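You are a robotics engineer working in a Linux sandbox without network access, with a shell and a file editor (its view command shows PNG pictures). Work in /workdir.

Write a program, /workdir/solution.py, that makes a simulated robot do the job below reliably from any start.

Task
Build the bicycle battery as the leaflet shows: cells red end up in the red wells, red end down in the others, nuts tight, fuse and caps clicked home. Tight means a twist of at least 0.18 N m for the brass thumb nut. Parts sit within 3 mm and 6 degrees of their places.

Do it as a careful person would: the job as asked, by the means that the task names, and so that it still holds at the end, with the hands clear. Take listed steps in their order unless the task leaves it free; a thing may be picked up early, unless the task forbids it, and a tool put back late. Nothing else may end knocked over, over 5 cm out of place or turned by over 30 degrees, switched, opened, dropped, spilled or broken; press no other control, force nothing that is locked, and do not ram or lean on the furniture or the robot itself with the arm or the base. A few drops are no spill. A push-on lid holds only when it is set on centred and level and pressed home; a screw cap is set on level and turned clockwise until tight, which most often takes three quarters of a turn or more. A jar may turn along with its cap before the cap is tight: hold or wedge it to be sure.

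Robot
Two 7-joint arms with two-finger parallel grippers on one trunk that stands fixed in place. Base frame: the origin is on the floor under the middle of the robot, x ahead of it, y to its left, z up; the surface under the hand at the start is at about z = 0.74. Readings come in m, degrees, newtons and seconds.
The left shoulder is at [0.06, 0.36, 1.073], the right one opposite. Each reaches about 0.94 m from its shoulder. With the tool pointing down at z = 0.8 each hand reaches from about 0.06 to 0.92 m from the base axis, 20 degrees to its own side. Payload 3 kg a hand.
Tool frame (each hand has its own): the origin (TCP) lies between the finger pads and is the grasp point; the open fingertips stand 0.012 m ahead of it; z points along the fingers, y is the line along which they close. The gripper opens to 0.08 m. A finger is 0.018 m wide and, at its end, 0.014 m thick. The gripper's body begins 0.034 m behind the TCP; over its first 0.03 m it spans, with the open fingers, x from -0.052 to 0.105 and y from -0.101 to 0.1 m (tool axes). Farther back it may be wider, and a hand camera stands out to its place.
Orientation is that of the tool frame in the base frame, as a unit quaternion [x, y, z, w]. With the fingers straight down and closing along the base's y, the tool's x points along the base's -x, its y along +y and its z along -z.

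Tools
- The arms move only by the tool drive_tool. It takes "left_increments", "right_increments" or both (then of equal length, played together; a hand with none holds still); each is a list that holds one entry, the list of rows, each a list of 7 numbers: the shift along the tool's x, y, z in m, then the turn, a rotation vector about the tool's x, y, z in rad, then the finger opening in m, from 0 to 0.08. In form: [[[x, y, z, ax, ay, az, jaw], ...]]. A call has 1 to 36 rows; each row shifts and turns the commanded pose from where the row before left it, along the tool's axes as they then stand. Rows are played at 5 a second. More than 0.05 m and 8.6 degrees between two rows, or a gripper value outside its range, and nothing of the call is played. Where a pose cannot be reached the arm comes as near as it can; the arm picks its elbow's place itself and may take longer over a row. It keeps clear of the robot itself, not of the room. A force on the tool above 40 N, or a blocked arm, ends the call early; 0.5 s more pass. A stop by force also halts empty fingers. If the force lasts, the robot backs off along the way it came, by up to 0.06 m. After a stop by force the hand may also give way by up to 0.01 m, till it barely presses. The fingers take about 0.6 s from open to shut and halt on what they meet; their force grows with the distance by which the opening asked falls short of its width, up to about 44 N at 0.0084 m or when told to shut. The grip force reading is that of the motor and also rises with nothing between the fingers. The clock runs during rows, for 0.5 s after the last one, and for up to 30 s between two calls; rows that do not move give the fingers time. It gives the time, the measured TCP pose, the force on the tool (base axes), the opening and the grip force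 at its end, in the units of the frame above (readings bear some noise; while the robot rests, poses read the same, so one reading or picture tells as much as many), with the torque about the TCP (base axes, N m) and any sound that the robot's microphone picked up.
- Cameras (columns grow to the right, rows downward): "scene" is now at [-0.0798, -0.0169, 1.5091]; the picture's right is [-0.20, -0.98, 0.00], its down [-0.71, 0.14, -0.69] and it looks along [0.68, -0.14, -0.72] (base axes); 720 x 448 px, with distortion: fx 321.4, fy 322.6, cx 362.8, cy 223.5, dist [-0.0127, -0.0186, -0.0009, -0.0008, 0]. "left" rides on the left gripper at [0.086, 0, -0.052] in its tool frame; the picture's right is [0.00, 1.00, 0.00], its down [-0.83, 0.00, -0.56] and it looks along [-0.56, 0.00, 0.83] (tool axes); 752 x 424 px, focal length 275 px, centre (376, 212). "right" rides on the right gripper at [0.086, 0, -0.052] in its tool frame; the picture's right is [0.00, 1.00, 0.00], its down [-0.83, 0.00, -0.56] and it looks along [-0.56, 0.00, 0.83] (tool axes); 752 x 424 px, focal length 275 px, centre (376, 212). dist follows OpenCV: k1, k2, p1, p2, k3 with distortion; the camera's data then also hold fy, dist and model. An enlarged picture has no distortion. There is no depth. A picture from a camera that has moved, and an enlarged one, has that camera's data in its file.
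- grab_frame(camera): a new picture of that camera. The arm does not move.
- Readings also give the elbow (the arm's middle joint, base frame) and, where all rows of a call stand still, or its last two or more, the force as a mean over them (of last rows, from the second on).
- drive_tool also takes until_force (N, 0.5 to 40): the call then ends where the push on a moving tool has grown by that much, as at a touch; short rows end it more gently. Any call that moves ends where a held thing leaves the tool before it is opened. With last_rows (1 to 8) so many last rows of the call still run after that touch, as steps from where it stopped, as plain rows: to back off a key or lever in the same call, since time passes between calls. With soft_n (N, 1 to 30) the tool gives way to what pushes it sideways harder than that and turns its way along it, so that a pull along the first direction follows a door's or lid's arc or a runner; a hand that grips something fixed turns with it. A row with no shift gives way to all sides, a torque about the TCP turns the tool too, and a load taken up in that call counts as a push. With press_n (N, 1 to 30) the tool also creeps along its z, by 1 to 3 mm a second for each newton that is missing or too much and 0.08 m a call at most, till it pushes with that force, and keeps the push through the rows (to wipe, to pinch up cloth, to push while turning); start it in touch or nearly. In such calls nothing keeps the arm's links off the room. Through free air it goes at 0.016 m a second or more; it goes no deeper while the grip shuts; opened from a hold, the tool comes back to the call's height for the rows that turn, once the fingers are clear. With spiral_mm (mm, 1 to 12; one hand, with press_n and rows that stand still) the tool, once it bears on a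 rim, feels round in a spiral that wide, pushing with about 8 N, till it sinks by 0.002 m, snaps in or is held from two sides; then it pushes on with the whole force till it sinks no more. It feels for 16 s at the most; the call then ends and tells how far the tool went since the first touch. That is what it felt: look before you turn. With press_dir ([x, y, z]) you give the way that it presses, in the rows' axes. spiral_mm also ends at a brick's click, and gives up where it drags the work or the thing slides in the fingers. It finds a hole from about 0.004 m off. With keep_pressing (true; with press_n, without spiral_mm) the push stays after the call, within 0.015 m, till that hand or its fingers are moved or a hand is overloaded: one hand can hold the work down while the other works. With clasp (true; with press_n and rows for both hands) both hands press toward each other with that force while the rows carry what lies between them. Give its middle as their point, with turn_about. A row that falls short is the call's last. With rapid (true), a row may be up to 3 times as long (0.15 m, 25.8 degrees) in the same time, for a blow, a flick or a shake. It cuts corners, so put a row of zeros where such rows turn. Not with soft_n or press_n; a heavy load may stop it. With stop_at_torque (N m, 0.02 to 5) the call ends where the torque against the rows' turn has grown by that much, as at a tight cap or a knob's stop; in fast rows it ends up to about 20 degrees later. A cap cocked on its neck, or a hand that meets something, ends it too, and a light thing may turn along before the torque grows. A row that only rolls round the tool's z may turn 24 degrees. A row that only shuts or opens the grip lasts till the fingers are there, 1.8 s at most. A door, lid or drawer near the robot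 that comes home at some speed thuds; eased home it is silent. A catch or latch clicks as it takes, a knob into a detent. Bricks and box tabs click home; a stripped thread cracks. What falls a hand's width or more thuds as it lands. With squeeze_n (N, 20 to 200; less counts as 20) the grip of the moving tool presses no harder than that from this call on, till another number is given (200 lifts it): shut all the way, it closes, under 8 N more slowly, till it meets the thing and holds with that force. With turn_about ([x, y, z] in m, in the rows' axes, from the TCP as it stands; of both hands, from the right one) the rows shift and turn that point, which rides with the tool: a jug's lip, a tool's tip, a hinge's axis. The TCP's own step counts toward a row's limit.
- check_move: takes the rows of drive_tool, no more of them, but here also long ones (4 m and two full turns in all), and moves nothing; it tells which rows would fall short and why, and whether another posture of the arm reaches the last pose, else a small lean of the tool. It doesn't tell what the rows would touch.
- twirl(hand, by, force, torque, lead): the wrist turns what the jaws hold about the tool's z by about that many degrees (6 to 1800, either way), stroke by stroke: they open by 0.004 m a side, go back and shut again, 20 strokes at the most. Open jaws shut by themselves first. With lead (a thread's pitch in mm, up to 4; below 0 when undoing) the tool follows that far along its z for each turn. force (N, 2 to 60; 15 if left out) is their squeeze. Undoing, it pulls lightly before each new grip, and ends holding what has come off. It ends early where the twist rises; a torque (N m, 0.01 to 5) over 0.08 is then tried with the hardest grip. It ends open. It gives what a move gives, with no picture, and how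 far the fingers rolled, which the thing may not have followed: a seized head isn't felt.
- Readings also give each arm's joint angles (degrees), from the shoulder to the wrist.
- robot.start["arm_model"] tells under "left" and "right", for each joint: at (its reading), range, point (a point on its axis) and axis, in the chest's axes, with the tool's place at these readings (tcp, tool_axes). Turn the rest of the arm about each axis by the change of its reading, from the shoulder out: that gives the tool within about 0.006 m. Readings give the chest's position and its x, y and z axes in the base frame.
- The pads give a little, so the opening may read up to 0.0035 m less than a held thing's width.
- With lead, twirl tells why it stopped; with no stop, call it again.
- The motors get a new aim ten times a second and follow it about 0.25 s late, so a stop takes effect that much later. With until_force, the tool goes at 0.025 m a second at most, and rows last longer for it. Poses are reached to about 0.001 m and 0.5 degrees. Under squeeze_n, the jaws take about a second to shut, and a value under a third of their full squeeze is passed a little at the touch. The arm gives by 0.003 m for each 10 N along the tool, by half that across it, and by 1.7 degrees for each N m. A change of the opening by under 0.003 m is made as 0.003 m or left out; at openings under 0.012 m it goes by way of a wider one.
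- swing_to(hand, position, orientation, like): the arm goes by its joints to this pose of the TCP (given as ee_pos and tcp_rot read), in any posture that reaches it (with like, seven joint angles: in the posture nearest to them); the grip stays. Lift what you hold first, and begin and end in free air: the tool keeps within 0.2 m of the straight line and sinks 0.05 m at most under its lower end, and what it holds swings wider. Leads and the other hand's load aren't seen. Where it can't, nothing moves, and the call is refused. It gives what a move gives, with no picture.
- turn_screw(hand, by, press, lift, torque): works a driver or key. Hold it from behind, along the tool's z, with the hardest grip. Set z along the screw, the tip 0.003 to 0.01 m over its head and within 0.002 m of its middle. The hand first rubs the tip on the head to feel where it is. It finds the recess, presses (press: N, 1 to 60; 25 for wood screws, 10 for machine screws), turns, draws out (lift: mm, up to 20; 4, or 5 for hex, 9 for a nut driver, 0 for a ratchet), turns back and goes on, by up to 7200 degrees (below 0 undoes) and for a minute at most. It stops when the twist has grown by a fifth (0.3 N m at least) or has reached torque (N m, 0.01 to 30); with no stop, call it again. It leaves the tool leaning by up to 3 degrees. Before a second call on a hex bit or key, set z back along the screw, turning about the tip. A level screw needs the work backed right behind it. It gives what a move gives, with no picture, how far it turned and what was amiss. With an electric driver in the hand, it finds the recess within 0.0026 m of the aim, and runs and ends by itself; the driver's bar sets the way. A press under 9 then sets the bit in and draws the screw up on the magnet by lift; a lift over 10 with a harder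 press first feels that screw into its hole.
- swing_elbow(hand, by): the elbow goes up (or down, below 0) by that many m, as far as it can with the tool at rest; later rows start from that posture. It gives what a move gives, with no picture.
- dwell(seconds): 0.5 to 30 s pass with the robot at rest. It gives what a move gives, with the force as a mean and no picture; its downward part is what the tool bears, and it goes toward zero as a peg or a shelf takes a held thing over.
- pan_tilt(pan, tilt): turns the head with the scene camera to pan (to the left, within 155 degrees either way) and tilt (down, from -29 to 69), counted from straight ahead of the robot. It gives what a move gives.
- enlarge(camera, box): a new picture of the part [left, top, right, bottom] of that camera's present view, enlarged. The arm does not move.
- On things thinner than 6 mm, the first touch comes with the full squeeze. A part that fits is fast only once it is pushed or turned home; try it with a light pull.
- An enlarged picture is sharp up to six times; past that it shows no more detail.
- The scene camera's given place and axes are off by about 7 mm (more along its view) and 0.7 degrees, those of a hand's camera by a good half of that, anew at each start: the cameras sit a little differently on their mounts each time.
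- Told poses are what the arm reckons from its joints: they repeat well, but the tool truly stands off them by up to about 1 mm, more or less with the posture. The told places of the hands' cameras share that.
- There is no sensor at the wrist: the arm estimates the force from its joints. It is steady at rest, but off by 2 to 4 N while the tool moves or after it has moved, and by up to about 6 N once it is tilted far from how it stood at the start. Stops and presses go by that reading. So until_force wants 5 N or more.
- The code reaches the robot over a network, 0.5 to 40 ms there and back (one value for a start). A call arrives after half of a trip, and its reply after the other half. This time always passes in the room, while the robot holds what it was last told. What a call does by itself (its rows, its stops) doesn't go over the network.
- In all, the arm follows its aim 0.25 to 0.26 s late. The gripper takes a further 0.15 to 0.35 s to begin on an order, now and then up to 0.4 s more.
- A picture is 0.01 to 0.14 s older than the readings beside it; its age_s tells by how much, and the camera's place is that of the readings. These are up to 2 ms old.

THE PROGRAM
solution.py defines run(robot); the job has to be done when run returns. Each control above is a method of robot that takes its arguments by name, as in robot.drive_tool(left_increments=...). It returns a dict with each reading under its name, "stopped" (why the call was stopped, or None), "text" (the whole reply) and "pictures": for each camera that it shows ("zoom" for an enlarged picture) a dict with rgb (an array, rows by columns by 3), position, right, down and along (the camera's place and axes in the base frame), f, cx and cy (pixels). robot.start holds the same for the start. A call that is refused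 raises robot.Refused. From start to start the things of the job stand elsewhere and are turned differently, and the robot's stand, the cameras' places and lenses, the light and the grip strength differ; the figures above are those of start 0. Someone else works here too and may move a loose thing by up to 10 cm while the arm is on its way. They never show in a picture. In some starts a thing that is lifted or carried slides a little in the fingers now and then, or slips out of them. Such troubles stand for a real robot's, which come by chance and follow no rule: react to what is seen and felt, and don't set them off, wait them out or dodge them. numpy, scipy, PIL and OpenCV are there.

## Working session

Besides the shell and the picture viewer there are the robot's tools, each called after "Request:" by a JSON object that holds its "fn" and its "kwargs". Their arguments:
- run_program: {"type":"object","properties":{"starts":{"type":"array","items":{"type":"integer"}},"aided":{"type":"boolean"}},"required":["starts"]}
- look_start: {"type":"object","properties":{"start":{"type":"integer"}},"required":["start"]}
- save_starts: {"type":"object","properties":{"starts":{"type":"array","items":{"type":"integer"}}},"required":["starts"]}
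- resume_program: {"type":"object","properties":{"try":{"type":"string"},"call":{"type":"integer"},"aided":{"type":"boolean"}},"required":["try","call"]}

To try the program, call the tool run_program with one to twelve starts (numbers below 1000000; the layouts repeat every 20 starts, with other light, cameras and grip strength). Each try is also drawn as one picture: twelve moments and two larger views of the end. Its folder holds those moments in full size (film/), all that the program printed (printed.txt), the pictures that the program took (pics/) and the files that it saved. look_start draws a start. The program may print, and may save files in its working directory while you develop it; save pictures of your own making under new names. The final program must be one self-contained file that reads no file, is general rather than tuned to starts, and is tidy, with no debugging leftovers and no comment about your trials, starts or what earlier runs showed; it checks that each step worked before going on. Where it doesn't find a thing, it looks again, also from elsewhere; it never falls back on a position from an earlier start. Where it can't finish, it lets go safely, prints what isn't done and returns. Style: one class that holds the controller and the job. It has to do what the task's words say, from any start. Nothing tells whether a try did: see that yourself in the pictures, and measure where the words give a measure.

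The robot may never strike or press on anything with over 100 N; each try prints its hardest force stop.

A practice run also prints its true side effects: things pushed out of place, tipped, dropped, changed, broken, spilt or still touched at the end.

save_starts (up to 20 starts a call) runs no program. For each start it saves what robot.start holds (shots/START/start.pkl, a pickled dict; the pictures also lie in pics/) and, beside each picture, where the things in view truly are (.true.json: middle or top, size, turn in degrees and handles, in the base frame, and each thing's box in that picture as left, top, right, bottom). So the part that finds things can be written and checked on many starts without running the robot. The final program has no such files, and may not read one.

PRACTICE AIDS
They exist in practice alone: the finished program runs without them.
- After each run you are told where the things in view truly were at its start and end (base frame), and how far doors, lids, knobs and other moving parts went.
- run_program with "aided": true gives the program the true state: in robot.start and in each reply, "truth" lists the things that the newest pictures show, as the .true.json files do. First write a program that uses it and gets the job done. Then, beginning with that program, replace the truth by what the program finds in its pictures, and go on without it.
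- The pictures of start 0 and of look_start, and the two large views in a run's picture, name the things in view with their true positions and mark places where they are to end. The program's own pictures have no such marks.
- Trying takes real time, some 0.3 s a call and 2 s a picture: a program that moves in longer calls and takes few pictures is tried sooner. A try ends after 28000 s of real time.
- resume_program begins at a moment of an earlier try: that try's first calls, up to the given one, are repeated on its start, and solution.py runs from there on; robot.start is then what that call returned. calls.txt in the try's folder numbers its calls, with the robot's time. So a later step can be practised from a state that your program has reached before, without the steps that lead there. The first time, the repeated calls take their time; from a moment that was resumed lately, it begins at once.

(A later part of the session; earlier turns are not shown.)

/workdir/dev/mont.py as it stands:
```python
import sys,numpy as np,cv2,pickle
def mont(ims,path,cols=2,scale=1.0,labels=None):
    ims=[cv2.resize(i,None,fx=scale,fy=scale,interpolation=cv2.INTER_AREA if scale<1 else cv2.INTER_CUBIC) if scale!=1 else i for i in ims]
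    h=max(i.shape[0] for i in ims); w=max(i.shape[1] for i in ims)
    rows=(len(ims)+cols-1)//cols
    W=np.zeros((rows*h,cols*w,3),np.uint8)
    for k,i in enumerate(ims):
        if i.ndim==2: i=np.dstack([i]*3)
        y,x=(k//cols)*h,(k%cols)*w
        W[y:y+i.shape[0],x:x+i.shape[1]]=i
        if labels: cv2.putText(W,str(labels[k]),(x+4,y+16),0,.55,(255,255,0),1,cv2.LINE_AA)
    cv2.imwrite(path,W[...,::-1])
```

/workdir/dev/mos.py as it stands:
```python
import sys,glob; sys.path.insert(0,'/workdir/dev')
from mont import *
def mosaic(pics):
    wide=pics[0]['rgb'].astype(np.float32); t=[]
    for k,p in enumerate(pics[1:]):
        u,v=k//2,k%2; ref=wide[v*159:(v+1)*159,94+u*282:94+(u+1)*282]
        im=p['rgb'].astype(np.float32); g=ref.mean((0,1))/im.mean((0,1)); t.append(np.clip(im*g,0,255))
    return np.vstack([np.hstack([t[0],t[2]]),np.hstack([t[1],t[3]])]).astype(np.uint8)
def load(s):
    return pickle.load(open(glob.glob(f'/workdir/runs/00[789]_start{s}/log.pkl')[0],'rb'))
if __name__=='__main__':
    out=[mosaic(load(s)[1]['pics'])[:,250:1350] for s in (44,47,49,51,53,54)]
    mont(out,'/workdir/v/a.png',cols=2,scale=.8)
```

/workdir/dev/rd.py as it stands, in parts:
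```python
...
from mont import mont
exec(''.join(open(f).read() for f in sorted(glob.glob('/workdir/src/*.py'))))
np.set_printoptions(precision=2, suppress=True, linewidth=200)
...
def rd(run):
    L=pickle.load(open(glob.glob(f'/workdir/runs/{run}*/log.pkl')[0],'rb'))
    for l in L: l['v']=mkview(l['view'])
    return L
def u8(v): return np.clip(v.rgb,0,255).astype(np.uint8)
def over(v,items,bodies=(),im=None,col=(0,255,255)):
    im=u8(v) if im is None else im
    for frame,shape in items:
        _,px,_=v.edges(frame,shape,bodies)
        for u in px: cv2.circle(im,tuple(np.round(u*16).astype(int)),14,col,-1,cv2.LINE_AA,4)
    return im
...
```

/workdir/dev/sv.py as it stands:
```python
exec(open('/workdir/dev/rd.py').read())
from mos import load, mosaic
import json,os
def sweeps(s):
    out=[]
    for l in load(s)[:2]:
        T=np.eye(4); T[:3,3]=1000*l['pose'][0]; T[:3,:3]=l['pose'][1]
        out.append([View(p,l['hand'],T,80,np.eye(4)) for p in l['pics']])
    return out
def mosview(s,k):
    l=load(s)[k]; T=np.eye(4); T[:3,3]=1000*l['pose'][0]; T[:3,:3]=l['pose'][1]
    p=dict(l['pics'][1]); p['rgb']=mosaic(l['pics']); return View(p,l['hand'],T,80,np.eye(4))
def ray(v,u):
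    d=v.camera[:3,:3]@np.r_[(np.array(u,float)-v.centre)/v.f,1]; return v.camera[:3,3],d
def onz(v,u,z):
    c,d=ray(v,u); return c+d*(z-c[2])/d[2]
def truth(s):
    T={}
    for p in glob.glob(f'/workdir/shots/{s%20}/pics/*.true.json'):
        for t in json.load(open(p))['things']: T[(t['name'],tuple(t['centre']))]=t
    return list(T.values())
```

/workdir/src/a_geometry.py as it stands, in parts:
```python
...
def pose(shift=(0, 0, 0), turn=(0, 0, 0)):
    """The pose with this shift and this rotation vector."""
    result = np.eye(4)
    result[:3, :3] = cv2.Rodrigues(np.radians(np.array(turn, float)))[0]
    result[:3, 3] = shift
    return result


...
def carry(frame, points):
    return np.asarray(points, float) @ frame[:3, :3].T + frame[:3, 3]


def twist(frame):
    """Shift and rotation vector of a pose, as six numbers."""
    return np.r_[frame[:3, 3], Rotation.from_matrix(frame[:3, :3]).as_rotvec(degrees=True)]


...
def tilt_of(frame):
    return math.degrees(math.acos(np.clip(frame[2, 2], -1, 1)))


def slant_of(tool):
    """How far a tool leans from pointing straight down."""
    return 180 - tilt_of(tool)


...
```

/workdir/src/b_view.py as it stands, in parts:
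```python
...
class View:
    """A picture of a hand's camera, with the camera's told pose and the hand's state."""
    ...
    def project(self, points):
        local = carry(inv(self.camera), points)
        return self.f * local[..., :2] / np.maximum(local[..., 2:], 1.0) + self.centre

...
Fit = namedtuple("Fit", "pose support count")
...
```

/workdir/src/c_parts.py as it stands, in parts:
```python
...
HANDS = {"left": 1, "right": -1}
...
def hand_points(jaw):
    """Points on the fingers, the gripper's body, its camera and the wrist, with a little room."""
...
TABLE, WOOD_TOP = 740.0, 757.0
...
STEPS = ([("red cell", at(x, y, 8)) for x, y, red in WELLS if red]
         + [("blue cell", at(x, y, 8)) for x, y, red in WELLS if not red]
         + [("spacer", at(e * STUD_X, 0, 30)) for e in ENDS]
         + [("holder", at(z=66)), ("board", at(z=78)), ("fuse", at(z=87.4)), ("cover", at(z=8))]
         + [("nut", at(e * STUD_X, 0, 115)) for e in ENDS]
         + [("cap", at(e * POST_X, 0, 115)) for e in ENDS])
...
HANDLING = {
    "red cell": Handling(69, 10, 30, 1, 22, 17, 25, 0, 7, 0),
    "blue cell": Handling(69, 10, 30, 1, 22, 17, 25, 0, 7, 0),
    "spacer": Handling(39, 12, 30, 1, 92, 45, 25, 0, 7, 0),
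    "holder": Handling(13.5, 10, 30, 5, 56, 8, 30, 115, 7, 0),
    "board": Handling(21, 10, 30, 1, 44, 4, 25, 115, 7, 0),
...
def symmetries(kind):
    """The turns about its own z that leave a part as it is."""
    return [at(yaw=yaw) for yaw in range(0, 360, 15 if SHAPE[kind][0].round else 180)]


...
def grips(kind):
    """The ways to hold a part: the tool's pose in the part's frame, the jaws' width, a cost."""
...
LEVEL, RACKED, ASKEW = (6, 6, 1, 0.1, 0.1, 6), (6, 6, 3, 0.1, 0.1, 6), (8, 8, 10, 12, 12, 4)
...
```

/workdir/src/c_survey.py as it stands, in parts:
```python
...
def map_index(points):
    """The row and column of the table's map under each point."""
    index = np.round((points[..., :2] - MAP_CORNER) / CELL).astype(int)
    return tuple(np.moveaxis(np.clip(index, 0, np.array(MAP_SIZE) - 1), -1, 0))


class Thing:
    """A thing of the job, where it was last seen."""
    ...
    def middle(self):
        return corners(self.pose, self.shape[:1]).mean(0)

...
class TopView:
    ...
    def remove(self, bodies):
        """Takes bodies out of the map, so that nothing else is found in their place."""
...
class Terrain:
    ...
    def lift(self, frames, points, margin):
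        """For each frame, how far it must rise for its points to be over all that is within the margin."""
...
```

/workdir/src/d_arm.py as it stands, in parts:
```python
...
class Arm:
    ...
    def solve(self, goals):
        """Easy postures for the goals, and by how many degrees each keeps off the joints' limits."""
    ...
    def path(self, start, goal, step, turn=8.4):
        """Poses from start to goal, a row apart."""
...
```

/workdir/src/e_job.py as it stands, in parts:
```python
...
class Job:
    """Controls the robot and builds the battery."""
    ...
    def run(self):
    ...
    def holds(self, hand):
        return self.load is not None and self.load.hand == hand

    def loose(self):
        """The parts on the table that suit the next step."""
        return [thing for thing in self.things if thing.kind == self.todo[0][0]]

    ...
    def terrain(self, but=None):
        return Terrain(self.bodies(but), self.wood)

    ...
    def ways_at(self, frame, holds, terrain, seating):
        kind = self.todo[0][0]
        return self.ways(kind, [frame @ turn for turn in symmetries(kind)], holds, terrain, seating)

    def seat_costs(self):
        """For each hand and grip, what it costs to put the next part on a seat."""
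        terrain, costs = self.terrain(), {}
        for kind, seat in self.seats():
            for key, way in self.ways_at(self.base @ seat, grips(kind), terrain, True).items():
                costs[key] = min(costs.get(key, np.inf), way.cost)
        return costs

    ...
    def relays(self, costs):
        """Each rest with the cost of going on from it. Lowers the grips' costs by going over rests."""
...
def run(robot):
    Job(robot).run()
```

```bash
cd /workdir; cat > dev/dry.py <<'E'
exec(open('/workdir/dev/sv.py').read())
import time,copy
real_fit=fit
class FakeRobot:
    class Refused(Exception): pass
class Dry(Job):
    def __init__(s,seed):
        r=FakeRobot(); r.start=load(seed)[2]; super().__init__(r); s.seed=seed; s.T={h:Job.tcp(s,h) for h in HANDS}; s.n=0; s.calls=0; s.w={h:80 for h in HANDS}; s.nxt=None; s.line=''
    def tcp(s,h): return s.T[h].copy()
    def opening(s,h): return s.w[h]
    def clicked(s): return False
    def play(s,h,poses,**k):
        s.n+=len(poses)+2.5; s.calls+=1
        q,room=s.arm[h].solve(poses)
        if room.min()<0: print('   UNREACH',s.todo[0][0],h,twist(poses[room.argmin()])[:3],room.argmin(),len(poses))
        s.T[h]=poses[-1]; s.reading[h+'_joint angles']=q[-1]; s.reading['stopped']=None
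        s.w[h]=s.jaw[h] if s.jaw[h]>0 else (s.load.width if s.holds(h) else s.nxt or 0)
        return True
    def swing(s,h,g): s.reading[h+'_joint angles']=s.arm[h].solve([g])[0][0]
    def picture(s,h,window=None):
        v=View.__new__(View); v.tcp=s.tcp(h); v.hand=h; v.mount=np.eye(4); return v
    def survey(s):
        global fit
        if not s.sweeps:
            s.sweeps=sweeps(s.seed); f=f'/tmp/dry{s.seed}.pkl'
            if os.path.exists(f) and not os.environ.get('NEW'):
                th,s.base,s.free,s.wood=pickle.load(open(f,'rb')); s.things=[Thing(k,p,ASKEW if k in('holder','board') else LEVEL,None,q) for k,p,q in th]
            else:
                fit=real_fit; t=time.time(); m=s.identify(); print(s.seed,'identify %.0fs'%(time.time()-t),'missing',dict(+m),' '.join(f'{t.kind[:3]}{t.quality*100:.0f}' for t in s.things))
                pickle.dump(([(t.kind,t.pose,t.quality) for t in s.things],s.base,s.free,s.wood),open(f,'wb'))
            fit=lambda views,shape,guess,*a,**k: Fit(guess,1.,100)
        elif not s.loose() and not s.load:
            print('   skip',s.todo[0][0]); s.built.append(s.todo.pop(0))
            if not s.todo: raise SystemError
    def identify(s):
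        return Job.identify(s) if fit is real_fit else Counter()
    def grasp(s,h,thing,grip):
        s.nxt=grip.width-1; s.line+=f" {thing.kind[:2]}:{h[0]}{slant_of(s.tcp(h)):.0f}"; Job.grasp(s,h,thing,grip)
    def insert(s,way,step):
        s.line+=f">{slant_of(way.tool):.0f}+{way.lift:.0f}c{way.cost:.0f}"; Job.insert(s,way,step)
    def set_down(s,*a):
        Job.set_down(s,*a); s.line+=f">REST{s.things[-1].pose[:2,3].round()}"
    def screw_down(s,h): pass
if __name__=='__main__':
  for seed in map(int,sys.argv[1:]):
    t=time.time(); j=Dry(seed)
    try: j.run()
    except SystemError: pass
    print(seed,f'{time.time()-t:.0f}s sim {j.n/5:.0f}s calls {j.calls}',j.line,flush=True)
E
OMP_NUM_THREADS=1 python3 dev/dry.py 40
```

```text
Traceback (most recent call last):
  File "/workdir/dev/dry.py", line 46, in <module>
    t=time.time(); j=Dry(seed)
                     ~~~^^^^^^
  File "/workdir/dev/dry.py", line 8, in __init__
    r=FakeRobot(); r.start=load(seed)[2]; super().__init__(r); s.seed=seed; s.T={h:Job.tcp(s,h) for h in HANDS}; s.n=0; s.calls=0; s.w={h:80 for h in HANDS}; s.nxt=None; s.line=''
                                          ~~~~~~~~~~~~~~~~^^^
  File "<string>", line 760, in __init__
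  File "/workdir/dev/dry.py", line 10, in opening
    def opening(s,h): return s.w[h]
                             ^^^
AttributeError: 'Dry' object has no attribute 'w'
```

```bash
cd /workdir; sed -i 's/r=FakeRobot(); r.start=load(seed)\[2\];/r=FakeRobot(); s.w={h:80 for h in HANDS}; r.start=load(seed)[2];/' dev/dry.py; sed -i "s#^exec(''.join(open(f).read() for f in sorted(glob.glob('/workdir/src/\*.py'))))#open('/tmp/all.py','w').write(''.join(open(f).read() for f in sorted(glob.glob('/workdir/src/*.py')))) if 0 else None\nfor _f in sorted(glob.glob('/workdir/src/*.py')): exec(compile(open(_f).read(),_f,'exec'))#" dev/rd.py; OMP_NUM_THREADS=1 python3 dev/dry.py 40
```

```text
40 identify 12s missing {'blue cell': 1} lea64 boa95 cov82 hol80 red82 blu81 blu79 red78 red78 red76 red74 blu53 blu52 fus90 cap89 cap87 spa79 spa78 nut72 nut67
   skip blue cell
fuse: no hand can take it
fuse: no hand can take it
fuse: no hand can take it
fuse: no hand can take it
fuse: no hand can take it
fuse: no hand can take it
fuse: no hand can take it
fuse: no hand can take it
fuse: no hand can take it
fuse: no hand can take it
fuse: no hand can take it
fuse: no hand can take it
Not done: 1 x fuse, 1 x cover, 2 x nut, 2 x cap
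40 34s sim 308s calls 158  re:r0>0+1c1 re:r0>0+14c1 re:r0>0+14c2 re:r20>20+16c3 re:r20>20+16c4 bl:r0>0+14c1 bl:r0>0+14c1 bl:l0>0+14c5 bl:l20>20+16c3 sp:l0>0+22c3 sp:r0>0+22c3 ho:r9>0+6c2 bo:r2>0+0c1
```

```bash
cd /workdir; cat > /tmp/t.py <<'E'
import sys; sys.argv=sys.argv[:1]
exec(open('/workdir/dev/dry.py').read().split("if __name__")[0])
j=Dry(40); j.survey(); j.built=STEPS[:14]; j.todo=STEPS[14:]; j.things=[t for t in j.things if t.kind in('leaflet','cover','fuse','nut','cap')]
c=j.seat_costs(); print(c)
th=j.loose()[0]; print(twist(th.pose))
print({k:(w.cost,w.lift) for k,w in j.ways_at(th.pose,grips('fuse'),j.terrain(th),False).items()})
t=time.time(); fr,on=j.relays(c); print(time.time()-t,len(fr),on,c)
T=j.terrain(); im=np.dstack([np.clip((T.height-735)*2,0,255),j.free*80,j.wood*200]).astype(np.uint8)
mont([im[::-1,::-1]],'/workdir/v/a.png',cols=1,scale=1.5)
E
python3 /tmp/t.py
```

```text
{('left', 1): np.float64(8.015692161833615), ('left', 2): np.float64(5.985334254094594), ('left', 3): np.float64(10.40654411754243), ('left', 4): np.float64(8.376184861168364), ('left', 10): np.float64(8.152848671256752), ('left', 11): np.float64(3.821729427742505), ('left', 12): np.float64(8.325601159058772), ('left', 13): np.float64(7.077253555332753), ('right', 0): np.float64(1.4983955810024916), ('right', 1): np.float64(5.996981593230142), ('right', 2): np.float64(5.998908180816468), ('right', 3): np.float64(9.39070844801198), ('right', 4): np.float64(10.856067481161203), ('right', 9): np.float64(1.001604786918308), ('right', 10): np.float64(3.4016024573355237), ('right', 11): np.float64(3.4016024573355237), ('right', 12): np.float64(5.801600229555543), ('right', 13): np.float64(7.060499445926279)}
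[ 543.44 -293.85  742.68   34.24  106.97  106.97]
{}
0.740781307220459 32 [np.float64(34.431385768838844), np.float64(31.687026524917577), np.float64(30.80790344434756), np.float64(31.55292414983694), np.float64(32.30333353171587), np.float64(34.29014112547554), np.float64(35.041916210822606), np.float64(35.18083438761937), np.float64(31.143720727209292), np.float64(59.87795380726368), np.float64(60.580445118819426), np.float64(34.843798313691686), np.float64(61.4591139116796), np.float64(62.2091139116796), np.float64(34.022803907448505), np.float64(31.89130311753202), np.float64(31.62719285525843), np.float64(30.88142204885832), np.float64(30.614062451098683), np.float64(31.358471329148884), np.float64(32.10742448785709), np.float64(62.26214984462855), np.float64(35.03714675274278), np.float64(32.378120245387095), np.float64(60.78435712428907), np.float64(60.03435712428907), np.float64(61.42404180179403), np.float64(61.8015929886459), np.float64(33.43979135198713), np.float64(62.29882404056572), np.float64(62.54882404056572), np.float64(62.1787861287617)] {('left', 1): np.float64(8.015692161833615), ('left', 2): np.float64(5.985334254094594), ('left', 3): np.float64(10.40654411754243), ('left', 4): np.float64(8.376184861168364), ('left', 10): np.float64(8.152848671256752), ('left', 11): np.float64(3.821729427742505), ('left', 12): np.float64(8.325601159058772), ('left', 13): np.float64(7.077253555332753), ('right', 0): np.float64(1.4983955810024916), ('right', 1): np.float64(5.996981593230142), ('right', 2): np.float64(5.998908180816468), ('right', 3): np.float64(9.39070844801198), ('right', 4): np.float64(10.856067481161203), ('right', 9): np.float64(1.001604786918308), ('right', 10): np.float64(3.4016024573355237), ('right', 11): np.float64(3.4016024573355237), ('right',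 12): np.float64(5.801600229555543), ('right', 13): np.float64(7.060499445926279), ('left', 5): np.float64(40.366910206946535), ('left', 6): np.float64(37.85419946304155), ('left', 7): np.float64(40.36728747591422), ('right', 5): np.float64(38.98880508466371), ('right', 6): np.float64(38.61161194454791), ('right', 7): np.float64(39.799850293973286)}
```

View /workdir/v/a.png

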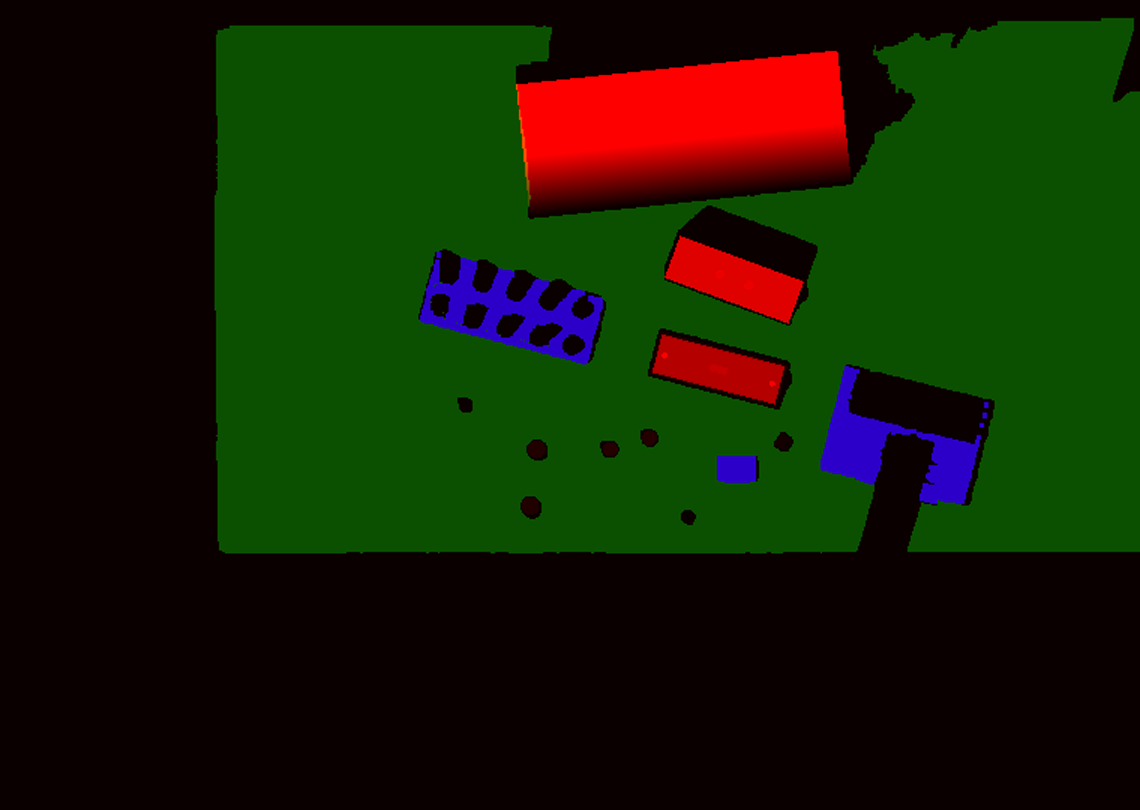

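```bash
cd /workdir; python3 - <<'E'
p='dev/dry.py'; s=open(p).read()
s=s.replace("    def screw_down(s,h): pass","""    def screw_down(s,h): pass
    def take(s):
        try: Job.take(s)
        except Trouble as e:
            print('   CANT',s.todo[0][0],e,[t.middle.round() for t in s.loose()]); s.things.remove(s.loose()[0]); s.built.append(s.todo.pop(0))
            if not s.todo: raise SystemError""")
open(p,'w').write(s)
E
export OMP_NUM_THREADS=1; python3 dev/dry.py 40 41 42 43 44 45 46 47 48 49 > /tmp/d1 2>&1 & python3 dev/dry.py 50 51 52 53 54 55 56 57 58 59 > /tmp/d2 2>&1; wait; cat /tmp/d1 /tmp/d2
```

```text
   skip blue cell
   CANT fuse no hand can take it [array([ 551., -283.,  743.])]
The battery is built.
40 18s sim 414s calls 221  re:r0>0+1c1 re:r0>0+14c1 re:r0>0+14c2 re:r20>20+16c3 re:r20>20+16c4 bl:r0>0+14c1 bl:r0>0+14c1 bl:l0>0+14c5 bl:l20>20+16c3 sp:l0>0+22c3 sp:r0>0+22c3 ho:r9>0+6c2 bo:r2>0+0c1 co:r0>0+0c1 nu:r0>0+0c1 nu:r0>0+0c1 ca:r0>0+0c3 ca:r0>0+0c3
41 identify 11s missing {} lea82 boa98 hol76 cov70 red97 red91 red85 red81 red79 blu72 blu66 blu63 blu60 blu59 fus92 nut92 nut89 spa88 cap88 spa86 cap85
The battery is built.
41 32s sim 505s calls 258  re:r0>0+3c1 re:r0>0+1c1 re:r0>0+14c2 re:r0>0+14c3 re:r0>0+14c3 bl:r0>0+14c2 bl:r0>0+14c2 bl:r0>0+14c2 bl:r0>0+14c2 bl:l0>0+14c2 sp:l0>0+22c2 sp:r0>0+22c3 ho:r24>24+5c3 bo:r0>0+0c1 fu:r45>45+4c6 co:r0>0+0c1 nu:r0>0+0c1 nu:r0>0+0c1 ca:l0>0+0c3 ca:l20>REST[478. -34.] ca:l0>0+0c3
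42 identify 9s missing {} lea73 boa95 hol87 cov78 red96 red96 red86 red84 blu79 red78 blu68 blu62 blu57 blu57 fus99 spa92 cap92 nut88 spa86 cap84 nut80
   CANT board no hand can take it [array([ 530., -437.,  757.])]
   CANT fuse no hand can take it [array([ 461., -166.,  743.])]
The battery is built.
42 26s sim 424s calls 222  re:r0>0+3c1 re:r0>0+14c2 re:r0>0+14c2 re:r0>0+14c3 re:r0>0+14c3 bl:r0>0+14c2 bl:r0>0+14c2 bl:r0>0+14c2 bl:r0>0+14c3 bl:r0>0+14c3 sp:r0>0+22c3 sp:l0>0+22c2 ho:r8>0+8c3 co:r0>0+0c1 nu:r0>0+0c1 nu:r0>0+0c1 ca:r0>0+0c2 ca:l0>0+0c3
43 identify 10s missing {} lea72 boa90 cov83 hol79 red99 red90 blu81 red81 red79 red78 blu66 blu65 blu62 blu60 cap92 nut92 nut91 spa88 cap87 fus87 spa83
The battery is built.
43 28s sim 489s calls 248  re:l0>0+1c1 re:l0>0+1c1 re:l0>0+14c2 re:l0>0+14c3 re:l0>0+14c3 bl:l0>0+14c2 bl:l0>0+14c2 bl:l0>0+14c2 bl:l0>0+14c2 bl:l0>0+14c3 sp:l0>0+22c3 sp:l0>0+22c3 ho:l0>0+0c4 bo:l0>0+0c1 fu:l45>45+4c5 co:r0>0+0c1 nu:r0>0+0c1 nu:l0>0+0c1 ca:l0>0+0c2 ca:l0>0+0c2
44 identify 10s missing {} lea74 boa99 hol89 cov47 red97 red97 red93 red90 red84 blu74 blu68 blu67 blu58 blu53 spa96 cap96 cap95 nut95 nut92 fus89 spa86
   CANT holder no hand can take it [array([ 450., -385.,  740.])]
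The battery is built.
44 32s sim 476s calls 246  re:r0>0+1c0 re:l0>0+14c2 re:l0>0+14c2 re:l0>0+14c2 re:l0>0+14c3 bl:l0>0+14c2 bl:l0>0+14c2 bl:l0>0+14c2 bl:l0>0+14c2 bl:l0>0+14c3 sp:l0>0+22c2 sp:l0>0+22c3 bo:r1>0+0c0 fu:r0>REST[406.  41.] fu:r45>45+4c3 co:r0>0+0c0 nu:r0>0+0c1 nu:r0>0+0c1 ca:r0>0+0c2 ca:r0>0+0c3
45 identify 10s missing {} lea75 boa98 hol89 cov72 red96 red96 red91 red90 red83 blu81 blu78 blu76 blu71 blu57 nut100 cap98 cap97 nut92 spa91 spa79 fus51
   CANT board no hand can take it [array([ 611., -324.,  761.])]
The battery is built.
45 27s sim 442s calls 236  re:r0>0+3c0 re:r0>0+1c0 re:r0>0+12c1 re:r0>0+14c3 re:l0>0+14c3 bl:l0>0+12c1 bl:l0>0+14c1 bl:l0>0+14c2 bl:l0>0+14c2 bl:l20>20+16c6 sp:l0>0+22c2 sp:l20>20+24c4 ho:l19>0+0c4 fu:r1>0+0c0 co:r0>0+0c0 nu:r0>0+0c1 nu:r0>0+0c1 ca:r0>0+0c3 ca:r0>0+0c3
46 identify 10s missing {} lea76 boa98 hol82 cov67 red85 red78 red76 red73 red73 blu64 blu63 blu56 blu55 blu55 nut100 cap98 spa91 nut89 spa88 cap87 fus84
The battery is built.
46 28s sim 489s calls 257  re:l0>0+3c0 re:l0>0+1c0 re:l0>0+12c1 re:l0>0+14c2 re:l0>0+14c3 bl:l0>0+12c1 bl:l0>0+13c1 bl:l0>0+14c2 bl:l0>0+14c2 bl:l0>0+14c3 sp:l0>0+22c2 sp:l0>0+22c3 ho:l1>0+8c2 bo:l9>0+0c0 fu:l1>0+0c0 co:r0>0+0c1 nu:r0>0+0c1 nu:r0>0+0c1 ca:r0>0+0c3 ca:r20>REST[472. 172.] ca:r0>0+0c3
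47 identify 10s missing {'nut': 1, 'cap': 1} lea77 boa94 cov90 hol81 red97 red95 red95 red94 red93 blu74 blu74 blu68 blu65 blu62 cap95 spa95 spa93 nut92 fus86
   CANT fuse no hand can take it [array([309., -45., 743.])]
   skip nut
   skip cap
47 26s sim 418s calls 217  re:r0>0+3c0 re:r0>0+1c1 re:r0>0+12c1 re:r0>0+14c2 re:r0>0+14c3 bl:r0>0+12c1 bl:r0>0+13c1 bl:r0>0+14c1 bl:r0>0+14c3 bl:l0>0+14c3 sp:l0>0+22c2 sp:r0>0+22c3 ho:l0>0+0c4 bo:r14>0+0c0 co:r0>0+0c0 nu:r0>0+0c1 ca:r20>REST[372.  80.] ca:r0>0+0c3
48 identify 11s missing {'holder': 1} lea64 boa98 cov55 red97 red95 red79 red75 blu73 red72 blu64 blu64 blu60 blu60 cap99 nut99 nut96 fus93 cap92 spa89 spa83
   skip holder
The battery is built.
48 29s sim 478s calls 247  re:l0>0+1c1 re:l0>0+3c1 re:l0>0+14c1 re:l0>0+14c2 re:l0>0+14c3 bl:l0>0+14c1 bl:l0>0+14c2 bl:l0>0+14c2 bl:l0>0+14c2 bl:l0>0+14c4 sp:l0>0+22c2 sp:l0>0+22c4 bo:l6>0+0c1 fu:l0>REST[473. 290.] fu:l45>45+4c1 co:r0>0+0c1 nu:r0>0+0c1 nu:l0>0+0c1 ca:l0>0+0c3 ca:l0>0+0c3
49 identify 10s missing {} lea79 boa98 hol86 cov76 red98 red89 red86 red81 red81 blu67 blu67 blu56 blu50 blu46 nut100 cap94 nut94 spa93 cap91 fus91 spa90
The battery is built.
49 27s sim 521s calls 259  re:r0>0+3c1 re:l0>0+14c2 re:l0>0+1c2 re:l0>0+14c2 re:l0>0+14c3 bl:l0>0+14c1 bl:l0>0+14c2 bl:l0>0+14c2 bl:l0>0+14c3 bl:l0>0+14c3 sp:l0>0+22c3 sp:l0>0+22c3 ho:l7>0+0c4 bo:r26>0+0c1 fu:l0>REST[505.  81.] fu:l45>45+4c1 co:r0>0+0c1 nu:r0>0+0c1 nu:r0>0+0c1 ca:r0>0+0c2 ca:r0>0+0c2
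50 identify 14s missing {'blue cell': 3} lea79 boa94 hol77 cov70 red93 red91 red86 red84 red80 blu54 blu43 fus89 cap88 cap87 nut87 spa79 spa74 nut68
   skip blue cell
blue cell: it is not found
   skip blue cell
blue cell: it is not found
   skip blue cell
   CANT board no hand can take it [array([669.,  -2., 749.])]
The battery is built.
50 32s sim 424s calls 215  re:r0>0+3c1 re:r0>0+14c2 re:r0>0+1c2 re:l0>0+14c2 re:l0>0+14c3 bl:l0>0+14c1 bl:l0>0+14c1 sp:l0>0+22c3 sp:r0>0+22c2 ho:r8>0+6c2 fu:l45>REST[403. 140.] fu:r45>45+4c3 co:r0>0+0c1 nu:r0>0+0c1 nu:r0>0+0c1 ca:r0>0+0c3 ca:r0>0+0c3
51 identify 11s missing {} lea71 hol93 boa88 cov65 red95 red93 red91 red84 red83 blu74 blu71 blu66 blu62 blu60 fus97 cap96 nut95 cap95 spa93 spa88 nut88
   UNREACH red cell left [741.07 -66.2  954.1 ] 6 8
   UNREACH red cell left [741.07 -66.2  954.1 ] 0 2
The battery is built.
51 31s sim 508s calls 259  re:l0>0+1c4 re:l0>0+14c6 re:l20>20+0c0 re:l20>20+16c3 re:l0>REST[442.  44.] re:r0>0+14c3 bl:r0>0+14c1 bl:l0>0+14c3 bl:l20>20+16c3 bl:l20>20+16c3 bl:l20>20+16c11 sp:l0>0+22c3 sp:r0>0+22c3 ho:r8>0+7c3 bo:r28>0+0c1 fu:r0>0+0c0 co:r0>0+0c1 nu:r0>0+0c1 nu:r0>0+0c1 ca:r0>0+0c3 ca:r0>0+0c3
52 identify 9s missing {} lea82 boa99 hol85 cov69 red97 red96 red88 red88 red86 blu75 blu66 blu65 blu62 blu57 cap98 nut97 cap94 fus94 spa92 nut87 spa85
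   CANT holder no hand can take it [array([ 406., -379.,  743.])]
   CANT board no hand can take it [array([ 564., -349.,  756.])]
   CANT fuse no hand can take it [array([ 454., -212.,  743.])]
The battery is built.
52 29s sim 394s calls 210  re:r0>0+3c0 re:r0>0+1c1 re:r0>0+12c1 re:r0>0+14c2 re:l0>0+14c3 bl:l0>0+14c2 bl:l0>0+14c2 bl:l0>0+14c2 bl:l0>0+14c2 bl:l0>0+14c3 sp:l0>0+22c2 sp:l0>0+22c3 co:r0>0+0c0 nu:r0>0+0c1 nu:r0>0+0c1 ca:r0>0+0c3 ca:r0>0+0c3
53 identify 11s missing {} lea73 boa89 hol81 cov73 red97 red93 red87 red86 red74 blu66 blu61 blu54 blu44 blu43 nut99 cap98 spa95 nut92 fus92 cap90 spa88
   CANT board no hand can take it [array([ 514., -337.,  754.])]
   CANT fuse no hand can take it [array([494., -79., 743.])]
The battery is built.
53 28s sim 414s calls 221  re:r0>0+1c0 re:l0>0+3c1 re:l0>0+14c2 re:l0>0+14c2 re:l0>0+14c3 bl:l0>0+14c1 bl:l0>0+14c2 bl:l0>0+14c2 bl:l0>0+14c3 bl:l0>0+14c3 sp:l0>0+22c2 sp:l0>0+22c3 ho:l11>12+7c5 co:r0>0+0c0 nu:r0>0+0c1 nu:r0>0+0c1 ca:r0>0+0c3 ca:r0>0+0c3
54 identify 10s missing {'cap': 1} lea74 boa99 cov81 hol72 red98 red97 red96 red94 red91 blu65 blu63 blu63 blu57 blu56 fus99 cap88 spa87 nut86 spa81 nut72
   CANT board no hand can take it [array([ 511., -344.,  763.])]
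   skip cap
54 25s sim 441s calls 231  re:r0>0+3c0 re:r0>0+1c1 re:r0>0+12c1 re:r0>0+14c2 re:r0>0+14c3 bl:r0>0+12c1 bl:r0>0+14c2 bl:r0>0+14c2 bl:l0>0+14c3 bl:l0>0+14c3 sp:l0>0+22c2 sp:l0>0+22c3 ho:r22>11+1c4 fu:r1>0+0c1 co:r0>0+0c1 nu:r0>0+0c1 nu:r0>0+0c2 ca:l20>REST[512. 266.] ca:l0>0+0c3
55 identify 10s missing {} lea76 boa99 hol83 cov77 red81 red81 red80 red79 red77 blu71 blu59 blu59 blu58 blu57 nut100 cap98 nut96 fus91 spa91 spa88 cap51
   CANT board no hand can take it [array([ 639., -227.,  758.])]
The battery is built.
55 28s sim 442s calls 236  re:l0>0+1c0 re:l0>0+3c0 re:l0>0+12c1 re:l0>0+14c2 re:l0>0+14c2 bl:l0>0+12c1 bl:l0>0+12c1 bl:l0>0+13c1 bl:l0>0+14c2 bl:l0>0+14c2 sp:l0>0+22c2 sp:l0>0+22c3 ho:l3>0+0c3 fu:l1>0+0c0 co:r0>0+0c1 nu:r0>0+0c1 nu:r0>0+0c1 ca:r0>0+0c3 ca:r0>0+0c3
56 identify 10s missing {} lea81 boa89 cov82 hol80 red99 red95 red92 red89 red81 blu74 blu72 blu57 blu55 blu50 cap96 nut95 fus92 spa89 nut87 cap87 spa86
The battery is built.
56 27s sim 474s calls 247  re:r0>0+1c0 re:l0>0+1c1 re:l0>0+14c2 re:l0>0+14c3 re:l0>0+14c3 bl:l0>0+14c2 bl:l0>0+14c2 bl:l0>0+14c2 bl:l0>0+14c3 bl:l0>0+14c3 sp:l0>0+22c3 sp:l0>0+22c3 ho:r2>0+0c4 bo:r3>0+0c1 fu:r45>45+4c2 co:r0>0+0c1 nu:r0>0+0c1 nu:r0>0+0c1 ca:r0>0+0c2 ca:r0>0+0c3
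57 identify 11s missing {'board': 1} lea67 hol85 cov74 red97 red96 red95 red93 red88 blu70 blu55 blu55 blu51 blu47 cap97 fus96 spa93 nut92 cap92 nut89 spa86
   CANT holder no hand can take it [array([ 520., -401.,  755.])]
   skip board
The battery is built.
57 32s sim 471s calls 246  re:r0>0+1c0 re:r0>0+3c1 re:r0>0+12c1 re:r0>0+14c2 re:r0>0+14c3 bl:r0>0+12c1 bl:r0>0+13c1 bl:r0>0+14c2 bl:r0>0+14c3 bl:l0>0+14c3 sp:l0>0+22c2 sp:l0>0+22c4 fu:l0>REST[687. 135.] fu:l45>45+4c2 co:r0>0+0c1 nu:r0>0+0c1 nu:r0>0+0c1 ca:r0>0+0c3 ca:r20>REST[696. 144.] ca:l0>0+0c3
58 identify 10s missing {'fuse': 1} lea50 boa98 hol84 cov68 red81 red79 red78 red74 red74 blu69 blu68 blu67 blu63 blu63 cap98 cap96 nut93 nut91 spa90 spa84
   UNREACH blue cell right [701.47  28.43 951.27] 15 35
   UNREACH holder right [ 515.49 -315.68  908.68] 21 26
   UNREACH holder right [ 480.75 -340.36  910.13] 0 10
   UNREACH holder right [ 480.75 -340.36  846.57] 5 11
   UNREACH holder right [ 489.97 -323.81  919.2 ] 0 18
   skip fuse
The battery is built.
58 27s sim 472s calls 234  re:r0>0+1c0 re:l0>0+14c4 re:l20>20+0c1 re:l20>20+16c3 re:l20>20+14c3 bl:r0>0+12c1 bl:l0>0+14c5 bl:r20>20+16c5 bl:r20>20+16c8 bl:r20>20+16c4 sp:r0>0+22c2 sp:r0>0+22c3 ho:r24>24+5c2 bo:r0>0+0c0 co:r0>0+0c0 nu:r0>0+0c1 nu:r0>0+0c1 ca:r0>0+0c2 ca:r0>0+0c3
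59 identify 10s missing {} lea75 hol88 boa81 cov72 red97 red95 red91 red91 red87 blu81 blu79 blu71 blu65 blu58 nut96 fus93 cap89 spa88 nut87 cap87 spa86
   CANT fuse no hand can take it [array([468., -33., 743.])]
The battery is built.
59 27s sim 482s calls 252  re:r0>0+3c1 re:r0>0+1c1 re:l0>0+14c2 re:l0>0+14c2 re:l0>0+14c3 bl:l0>0+14c2 bl:l0>0+14c2 bl:l0>0+14c2 bl:l0>0+14c3 bl:l0>0+14c3 sp:l0>0+22c2 sp:l0>0+22c3 ho:l2>0+0c4 bo:l2>0+0c1 co:r0>0+0c1 nu:r0>0+0c1 nu:r45>REST[382.  64.] nu:r0>0+0c1 ca:r0>0+0c2 ca:r20>REST[382. 256.] ca:r0>0+0c3
```

```bash
cd /workdir; cat > dev/why.py <<'E'
import sys; A=sys.argv[1:]
exec(open('/workdir/dev/dry.py').read().split("if __name__")[0])
ims=[];lab=[]
for a in A:
    seed,kind=a.split(':'); seed=int(seed)
    j=Dry(seed); j.survey(); k=[s[0] for s in STEPS].index(kind); j.built=STEPS[:k]; j.todo=STEPS[k:]; j.things=[t for t in j.things if t.kind=='leaflet' or t.kind in [s[0] for s in j.todo]]
    th=j.loose()[0]; T=j.terrain(th); out=[]
    for gi,g in enumerate(grips(kind)):
        for s in symmetries(kind):
            tool=th.pose@s@g.tool
            if slant_of(tool)>50: continue
            P=hand_points(min(80,g.width+HANDLING[kind].play)); T.lift([tool],P,2); W=carry(tool,P); need=T.widened[2][map_index(W)]-W[:,2]; i=need.argmax()
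            fl=max(0,TABLE+13*math.cos(math.radians(slant_of(tool)))+8*math.sin(math.radians(slant_of(tool)))-tool[2,3])
            out.append((round(need[i]-fl,1),gi,round(slant_of(tool)),P[i].round(),W[i].round(),[round(a.solve([tool])[1][0]) for a in j.arm.values()],tool))
    out.sort(key=lambda o:o[0]); print(a,twist(th.pose)[:3],'tilt',round(tilt_of(th.pose)))
    for o in out[:3]: print('   ',*o[:-1])
    v=mosview(seed,1); im=over(v,[th.body]); u=np.clip(v.project(th.middle).astype(int),0,[1500,840]); im=np.pad(im,((200,200),(200,200),(0,0)))
    ims.append(im[u[1]+50:u[1]+350,u[0]+20:u[0]+380]); lab.append(a)
mont(ims,'/workdir/v/a.png',cols=4,labels=lab)
E
python3 dev/why.py 40:fuse 42:fuse 47:fuse 52:fuse 53:fuse 59:fuse 42:board 45:board 50:board 52:board 53:board 54:board 55:board 44:holder 52:holder 57:holder
```

```text
40:fuse [ 543.44 -293.85  742.68] tilt 90
    9.9 7 45 [-52.   0. -41.] [ 513. -337.  735.] [-1, 15]
    29.7 5 0 [105.  24. -43.] [ 631. -212.  786.] [-1, 11]
    31.8 6 0 [-52. -48. -41.] [ 620. -269.  784.] [-1, 39]
42:fuse [ 452.22 -156.85  742.64] tilt 90
    42.3 5 0 [ 24. -60. -30.] [ 521. -142.  773.] [35, 30]
    42.3 6 0 [-24.  60. -30.] [ 521. -142.  773.] [51, 30]
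    78.3 4 45 [-52.  40. -41.] [ 539. -190.  735.] [-1, 48]
47:fuse [312.59 -56.92 742.62] tilt 90
    5.0 4 45 [-45. -24. -41.] [313.  25. 740.] [-1, 46]
    11.3 7 45 [ 0. 27. 13.] [332. -28. 733.] [53, 28]
    17.0 5 0 [ 8. 27. 13.] [333. -29. 730.] [35, 22]
52:fuse [ 460.36 -223.62  742.59] tilt 90
    36.9 4 45 [  16. -100.  -30.] [ 535. -152.  775.] [2, 36]
    40.7 3 45 [105. -16. -43.] [ 388. -123.  699.] [3, 23]
    76.1 5 0 [-16.  84. -30.] [ 536. -187.  773.] [46, 26]
53:fuse [492.13 -65.95 742.59] tilt 90
    13.8 4 45 [ -92.   92. -200.] [ 611. -277.  819.] [32, 46]
    41.5 5 0 [ -24. -100.  -30.] [590. -42. 773.] [10, 43]
    41.5 6 0 [ 24. 100. -30.] [590. -42. 773.] [56, 21]
59:fuse [472.88 -21.5  742.58] tilt 90
    76.8 5 0 [ 24. -92. -30.] [545. -90. 773.] [21, 44]
    76.8 6 0 [-24.  92. -30.] [545. -90. 773.] [54, 18]
    77.9 7 45 [-52. -40. -41.] [530.  13. 735.] [52, 48]
42:board [ 529.63 -437.17  752.92] tilt 1
    40.1 0 1 [ 24. -76. -30.] [ 603. -468.  804.] [-1, 33]
    40.1 0 1 [-24.  76. -30.] [ 603. -468.  804.] [-1, 33]
    43.2 1 11 [-24. -76. -30.] [ 607. -415.  801.] [-1, 34]
45:board [ 610.91 -323.76  756.89] tilt 1
    37.8 0 1 [-24. -84. -30.] [ 693. -295.  809.] [-1, 48]
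    37.8 0 1 [ 24.  84. -30.] [ 693. -295.  809.] [-1, 31]
    41.5 1 12 [-24. 100. -30.] [ 712. -348.  805.] [-1, 47]
50:board [669.    -1.49 745.48] tilt 1
    20.6 0 1 [ 24.  76. -30.] [592. -19. 798.] [13, 47]
    20.6 0 1 [-24. -76. -30.] [592. -19. 798.] [46, 7]
    23.7 1 11 [-24.  92. -30.] [581.  36. 794.] [21, 43]
52:board [ 564.08 -348.51  752.12] tilt 0
    40.3 3 24 [  0. -60. -30.] [ 624. -335.  804.] [-1, 43]
    40.3 4 24 [  0.  60. -30.] [ 624. -335.  804.] [-1, 21]
    41.0 0 0 [ -8. -60. -30.] [ 624. -339.  804.] [-1, 39]
53:board [ 512.55 -336.95  749.84] tilt 18
    75.9 3 33 [  0. 100. -30.] [ 624. -347.  769.] [-1, 46]
    75.9 4 33 [   0. -100.  -30.] [ 624. -347.  769.] [-1, 46]
    76.8 0 18 [  16. -100.  -30.] [ 624. -351.  768.] [-1, 43]
54:board [ 510.83 -343.65  759.21] tilt 0
    37.3 1 12 [   0. -100.  -30.] [ 611. -338.  811.] [-1, 31]
    37.3 2 12 [  0. 100. -30.] [ 611. -338.  811.] [-1, 22]
    37.6 3 24 [   0. -100.  -30.] [ 611. -332.  810.] [-1, 34]
55:board [ 638.97 -227.1   753.57] tilt 1
    41.2 3 24 [   0. -100.  -30.] [ 739. -213.  804.] [-1, 60]
    41.2 4 24 [  0. 100. -30.] [ 739. -213.  804.] [29, 12]
    41.8 0 1 [  -8. -100.  -30.] [ 740. -217.  803.] [-1, 59]
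44:holder [ 451.07 -384.94  734.27] tilt 10
    7.7 90 27 [ 0. 31. 13.] [ 477. -432.  744.] [-1, 27]
    7.7 120 27 [  0. -31.  13.] [ 477. -432.  744.] [-1, 27]
    9.0 80 17 [ 0. 31. 13.] [ 478. -435.  741.] [-1, 17]
52:holder [ 405.76 -378.61  737.38] tilt 1
    7.4 27 11 [  8. -43.  13.] [ 448. -357.  742.] [20, 8]
    7.4 51 11 [-8. 43. 13.] [ 448. -357.  742.] [20, 8]
    7.4 77 11 [  8. -43.  13.] [ 446. -332.  742.] [22, 8]
57:holder [ 519.99 -400.88  748.59] tilt 1
    7.5 15 24 [ -8. -43.  13.] [ 524. -444.  749.] [-1, 49]
    7.5 15 24 [-8. 43. 13.] [ 520. -444.  749.] [-1, 7]
    7.5 20 24 [  8. -43.  13.] [ 520. -444.  749.] [-1, 8]
```

View /workdir/v/a.png

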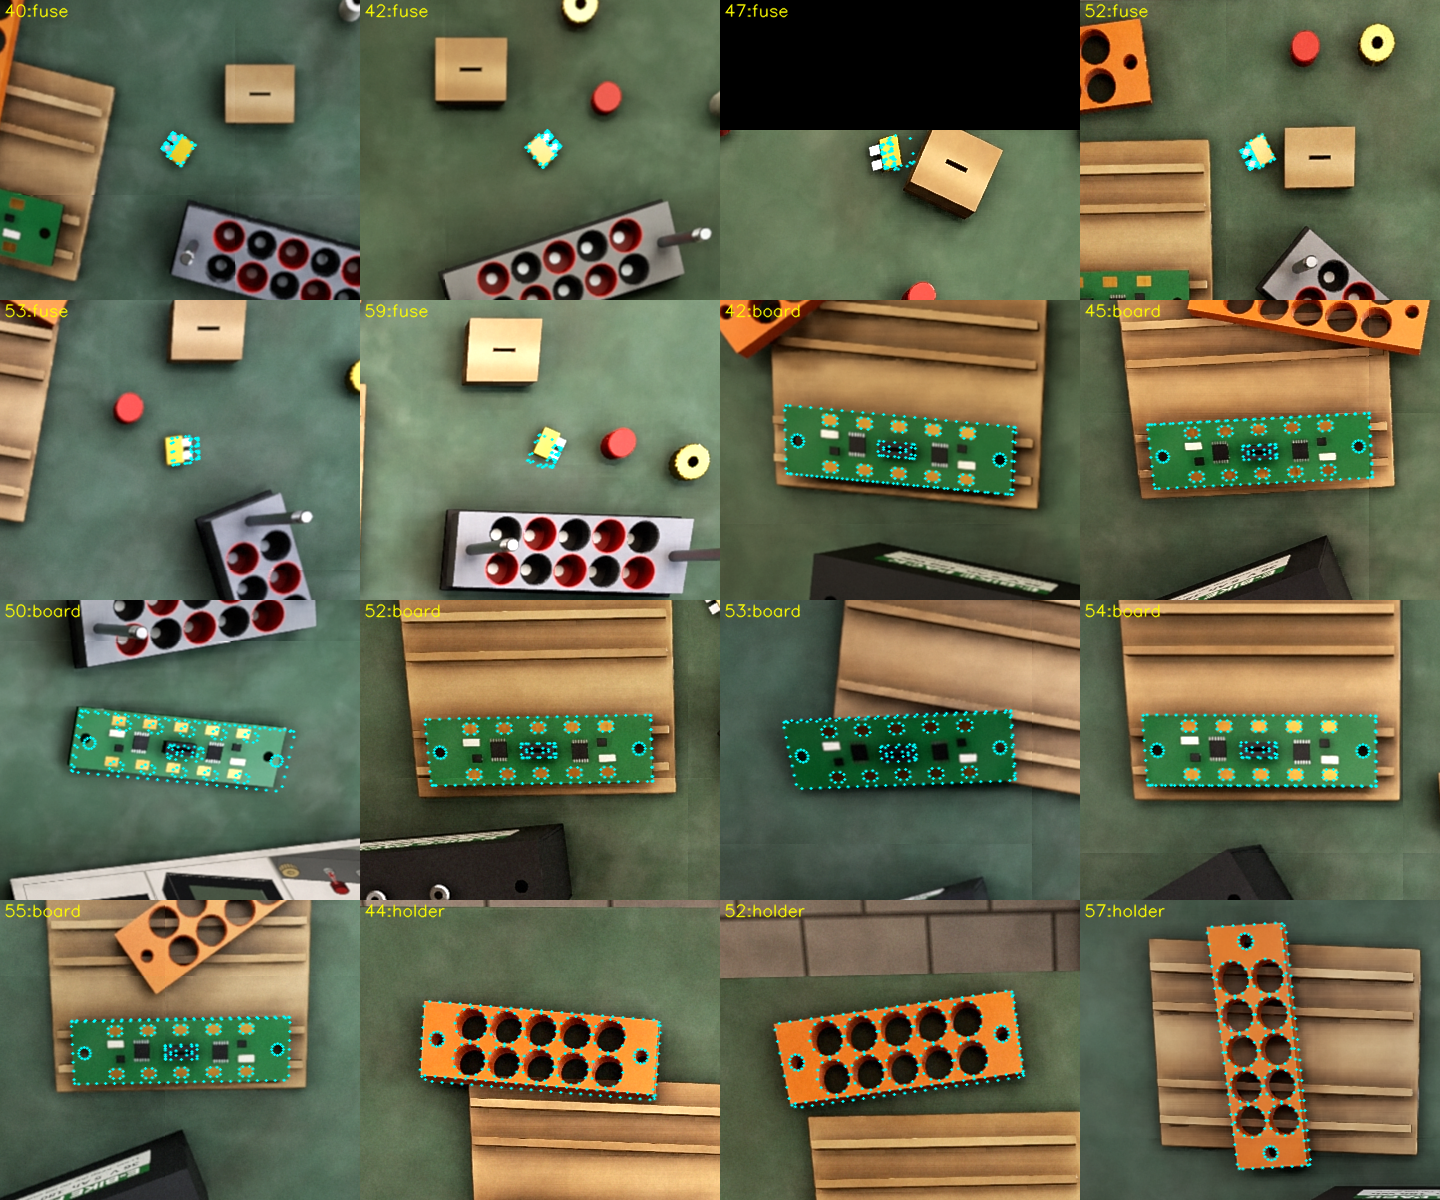

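```bash
cd /workdir; cat > /tmp/t.py <<'E'
exec(open('/workdir/dev/rd.py').read())
ims=[];lab=[]
for r in ('011','012','013'):
    try: L=rd(r)
    except Exception as e: print(r,e); continue
    for i,l in enumerate(L):
        if 'holder' in l['tag'] or 'board' in l['tag']: ims.append(u8(l['v'])); lab.append(f"{r}:{i} {l['tag']}")
mont(ims[:6],'/workdir/v/a.png',cols=2,labels=lab)
E
python3 /tmp/t.py
```

```text
(no output)
```

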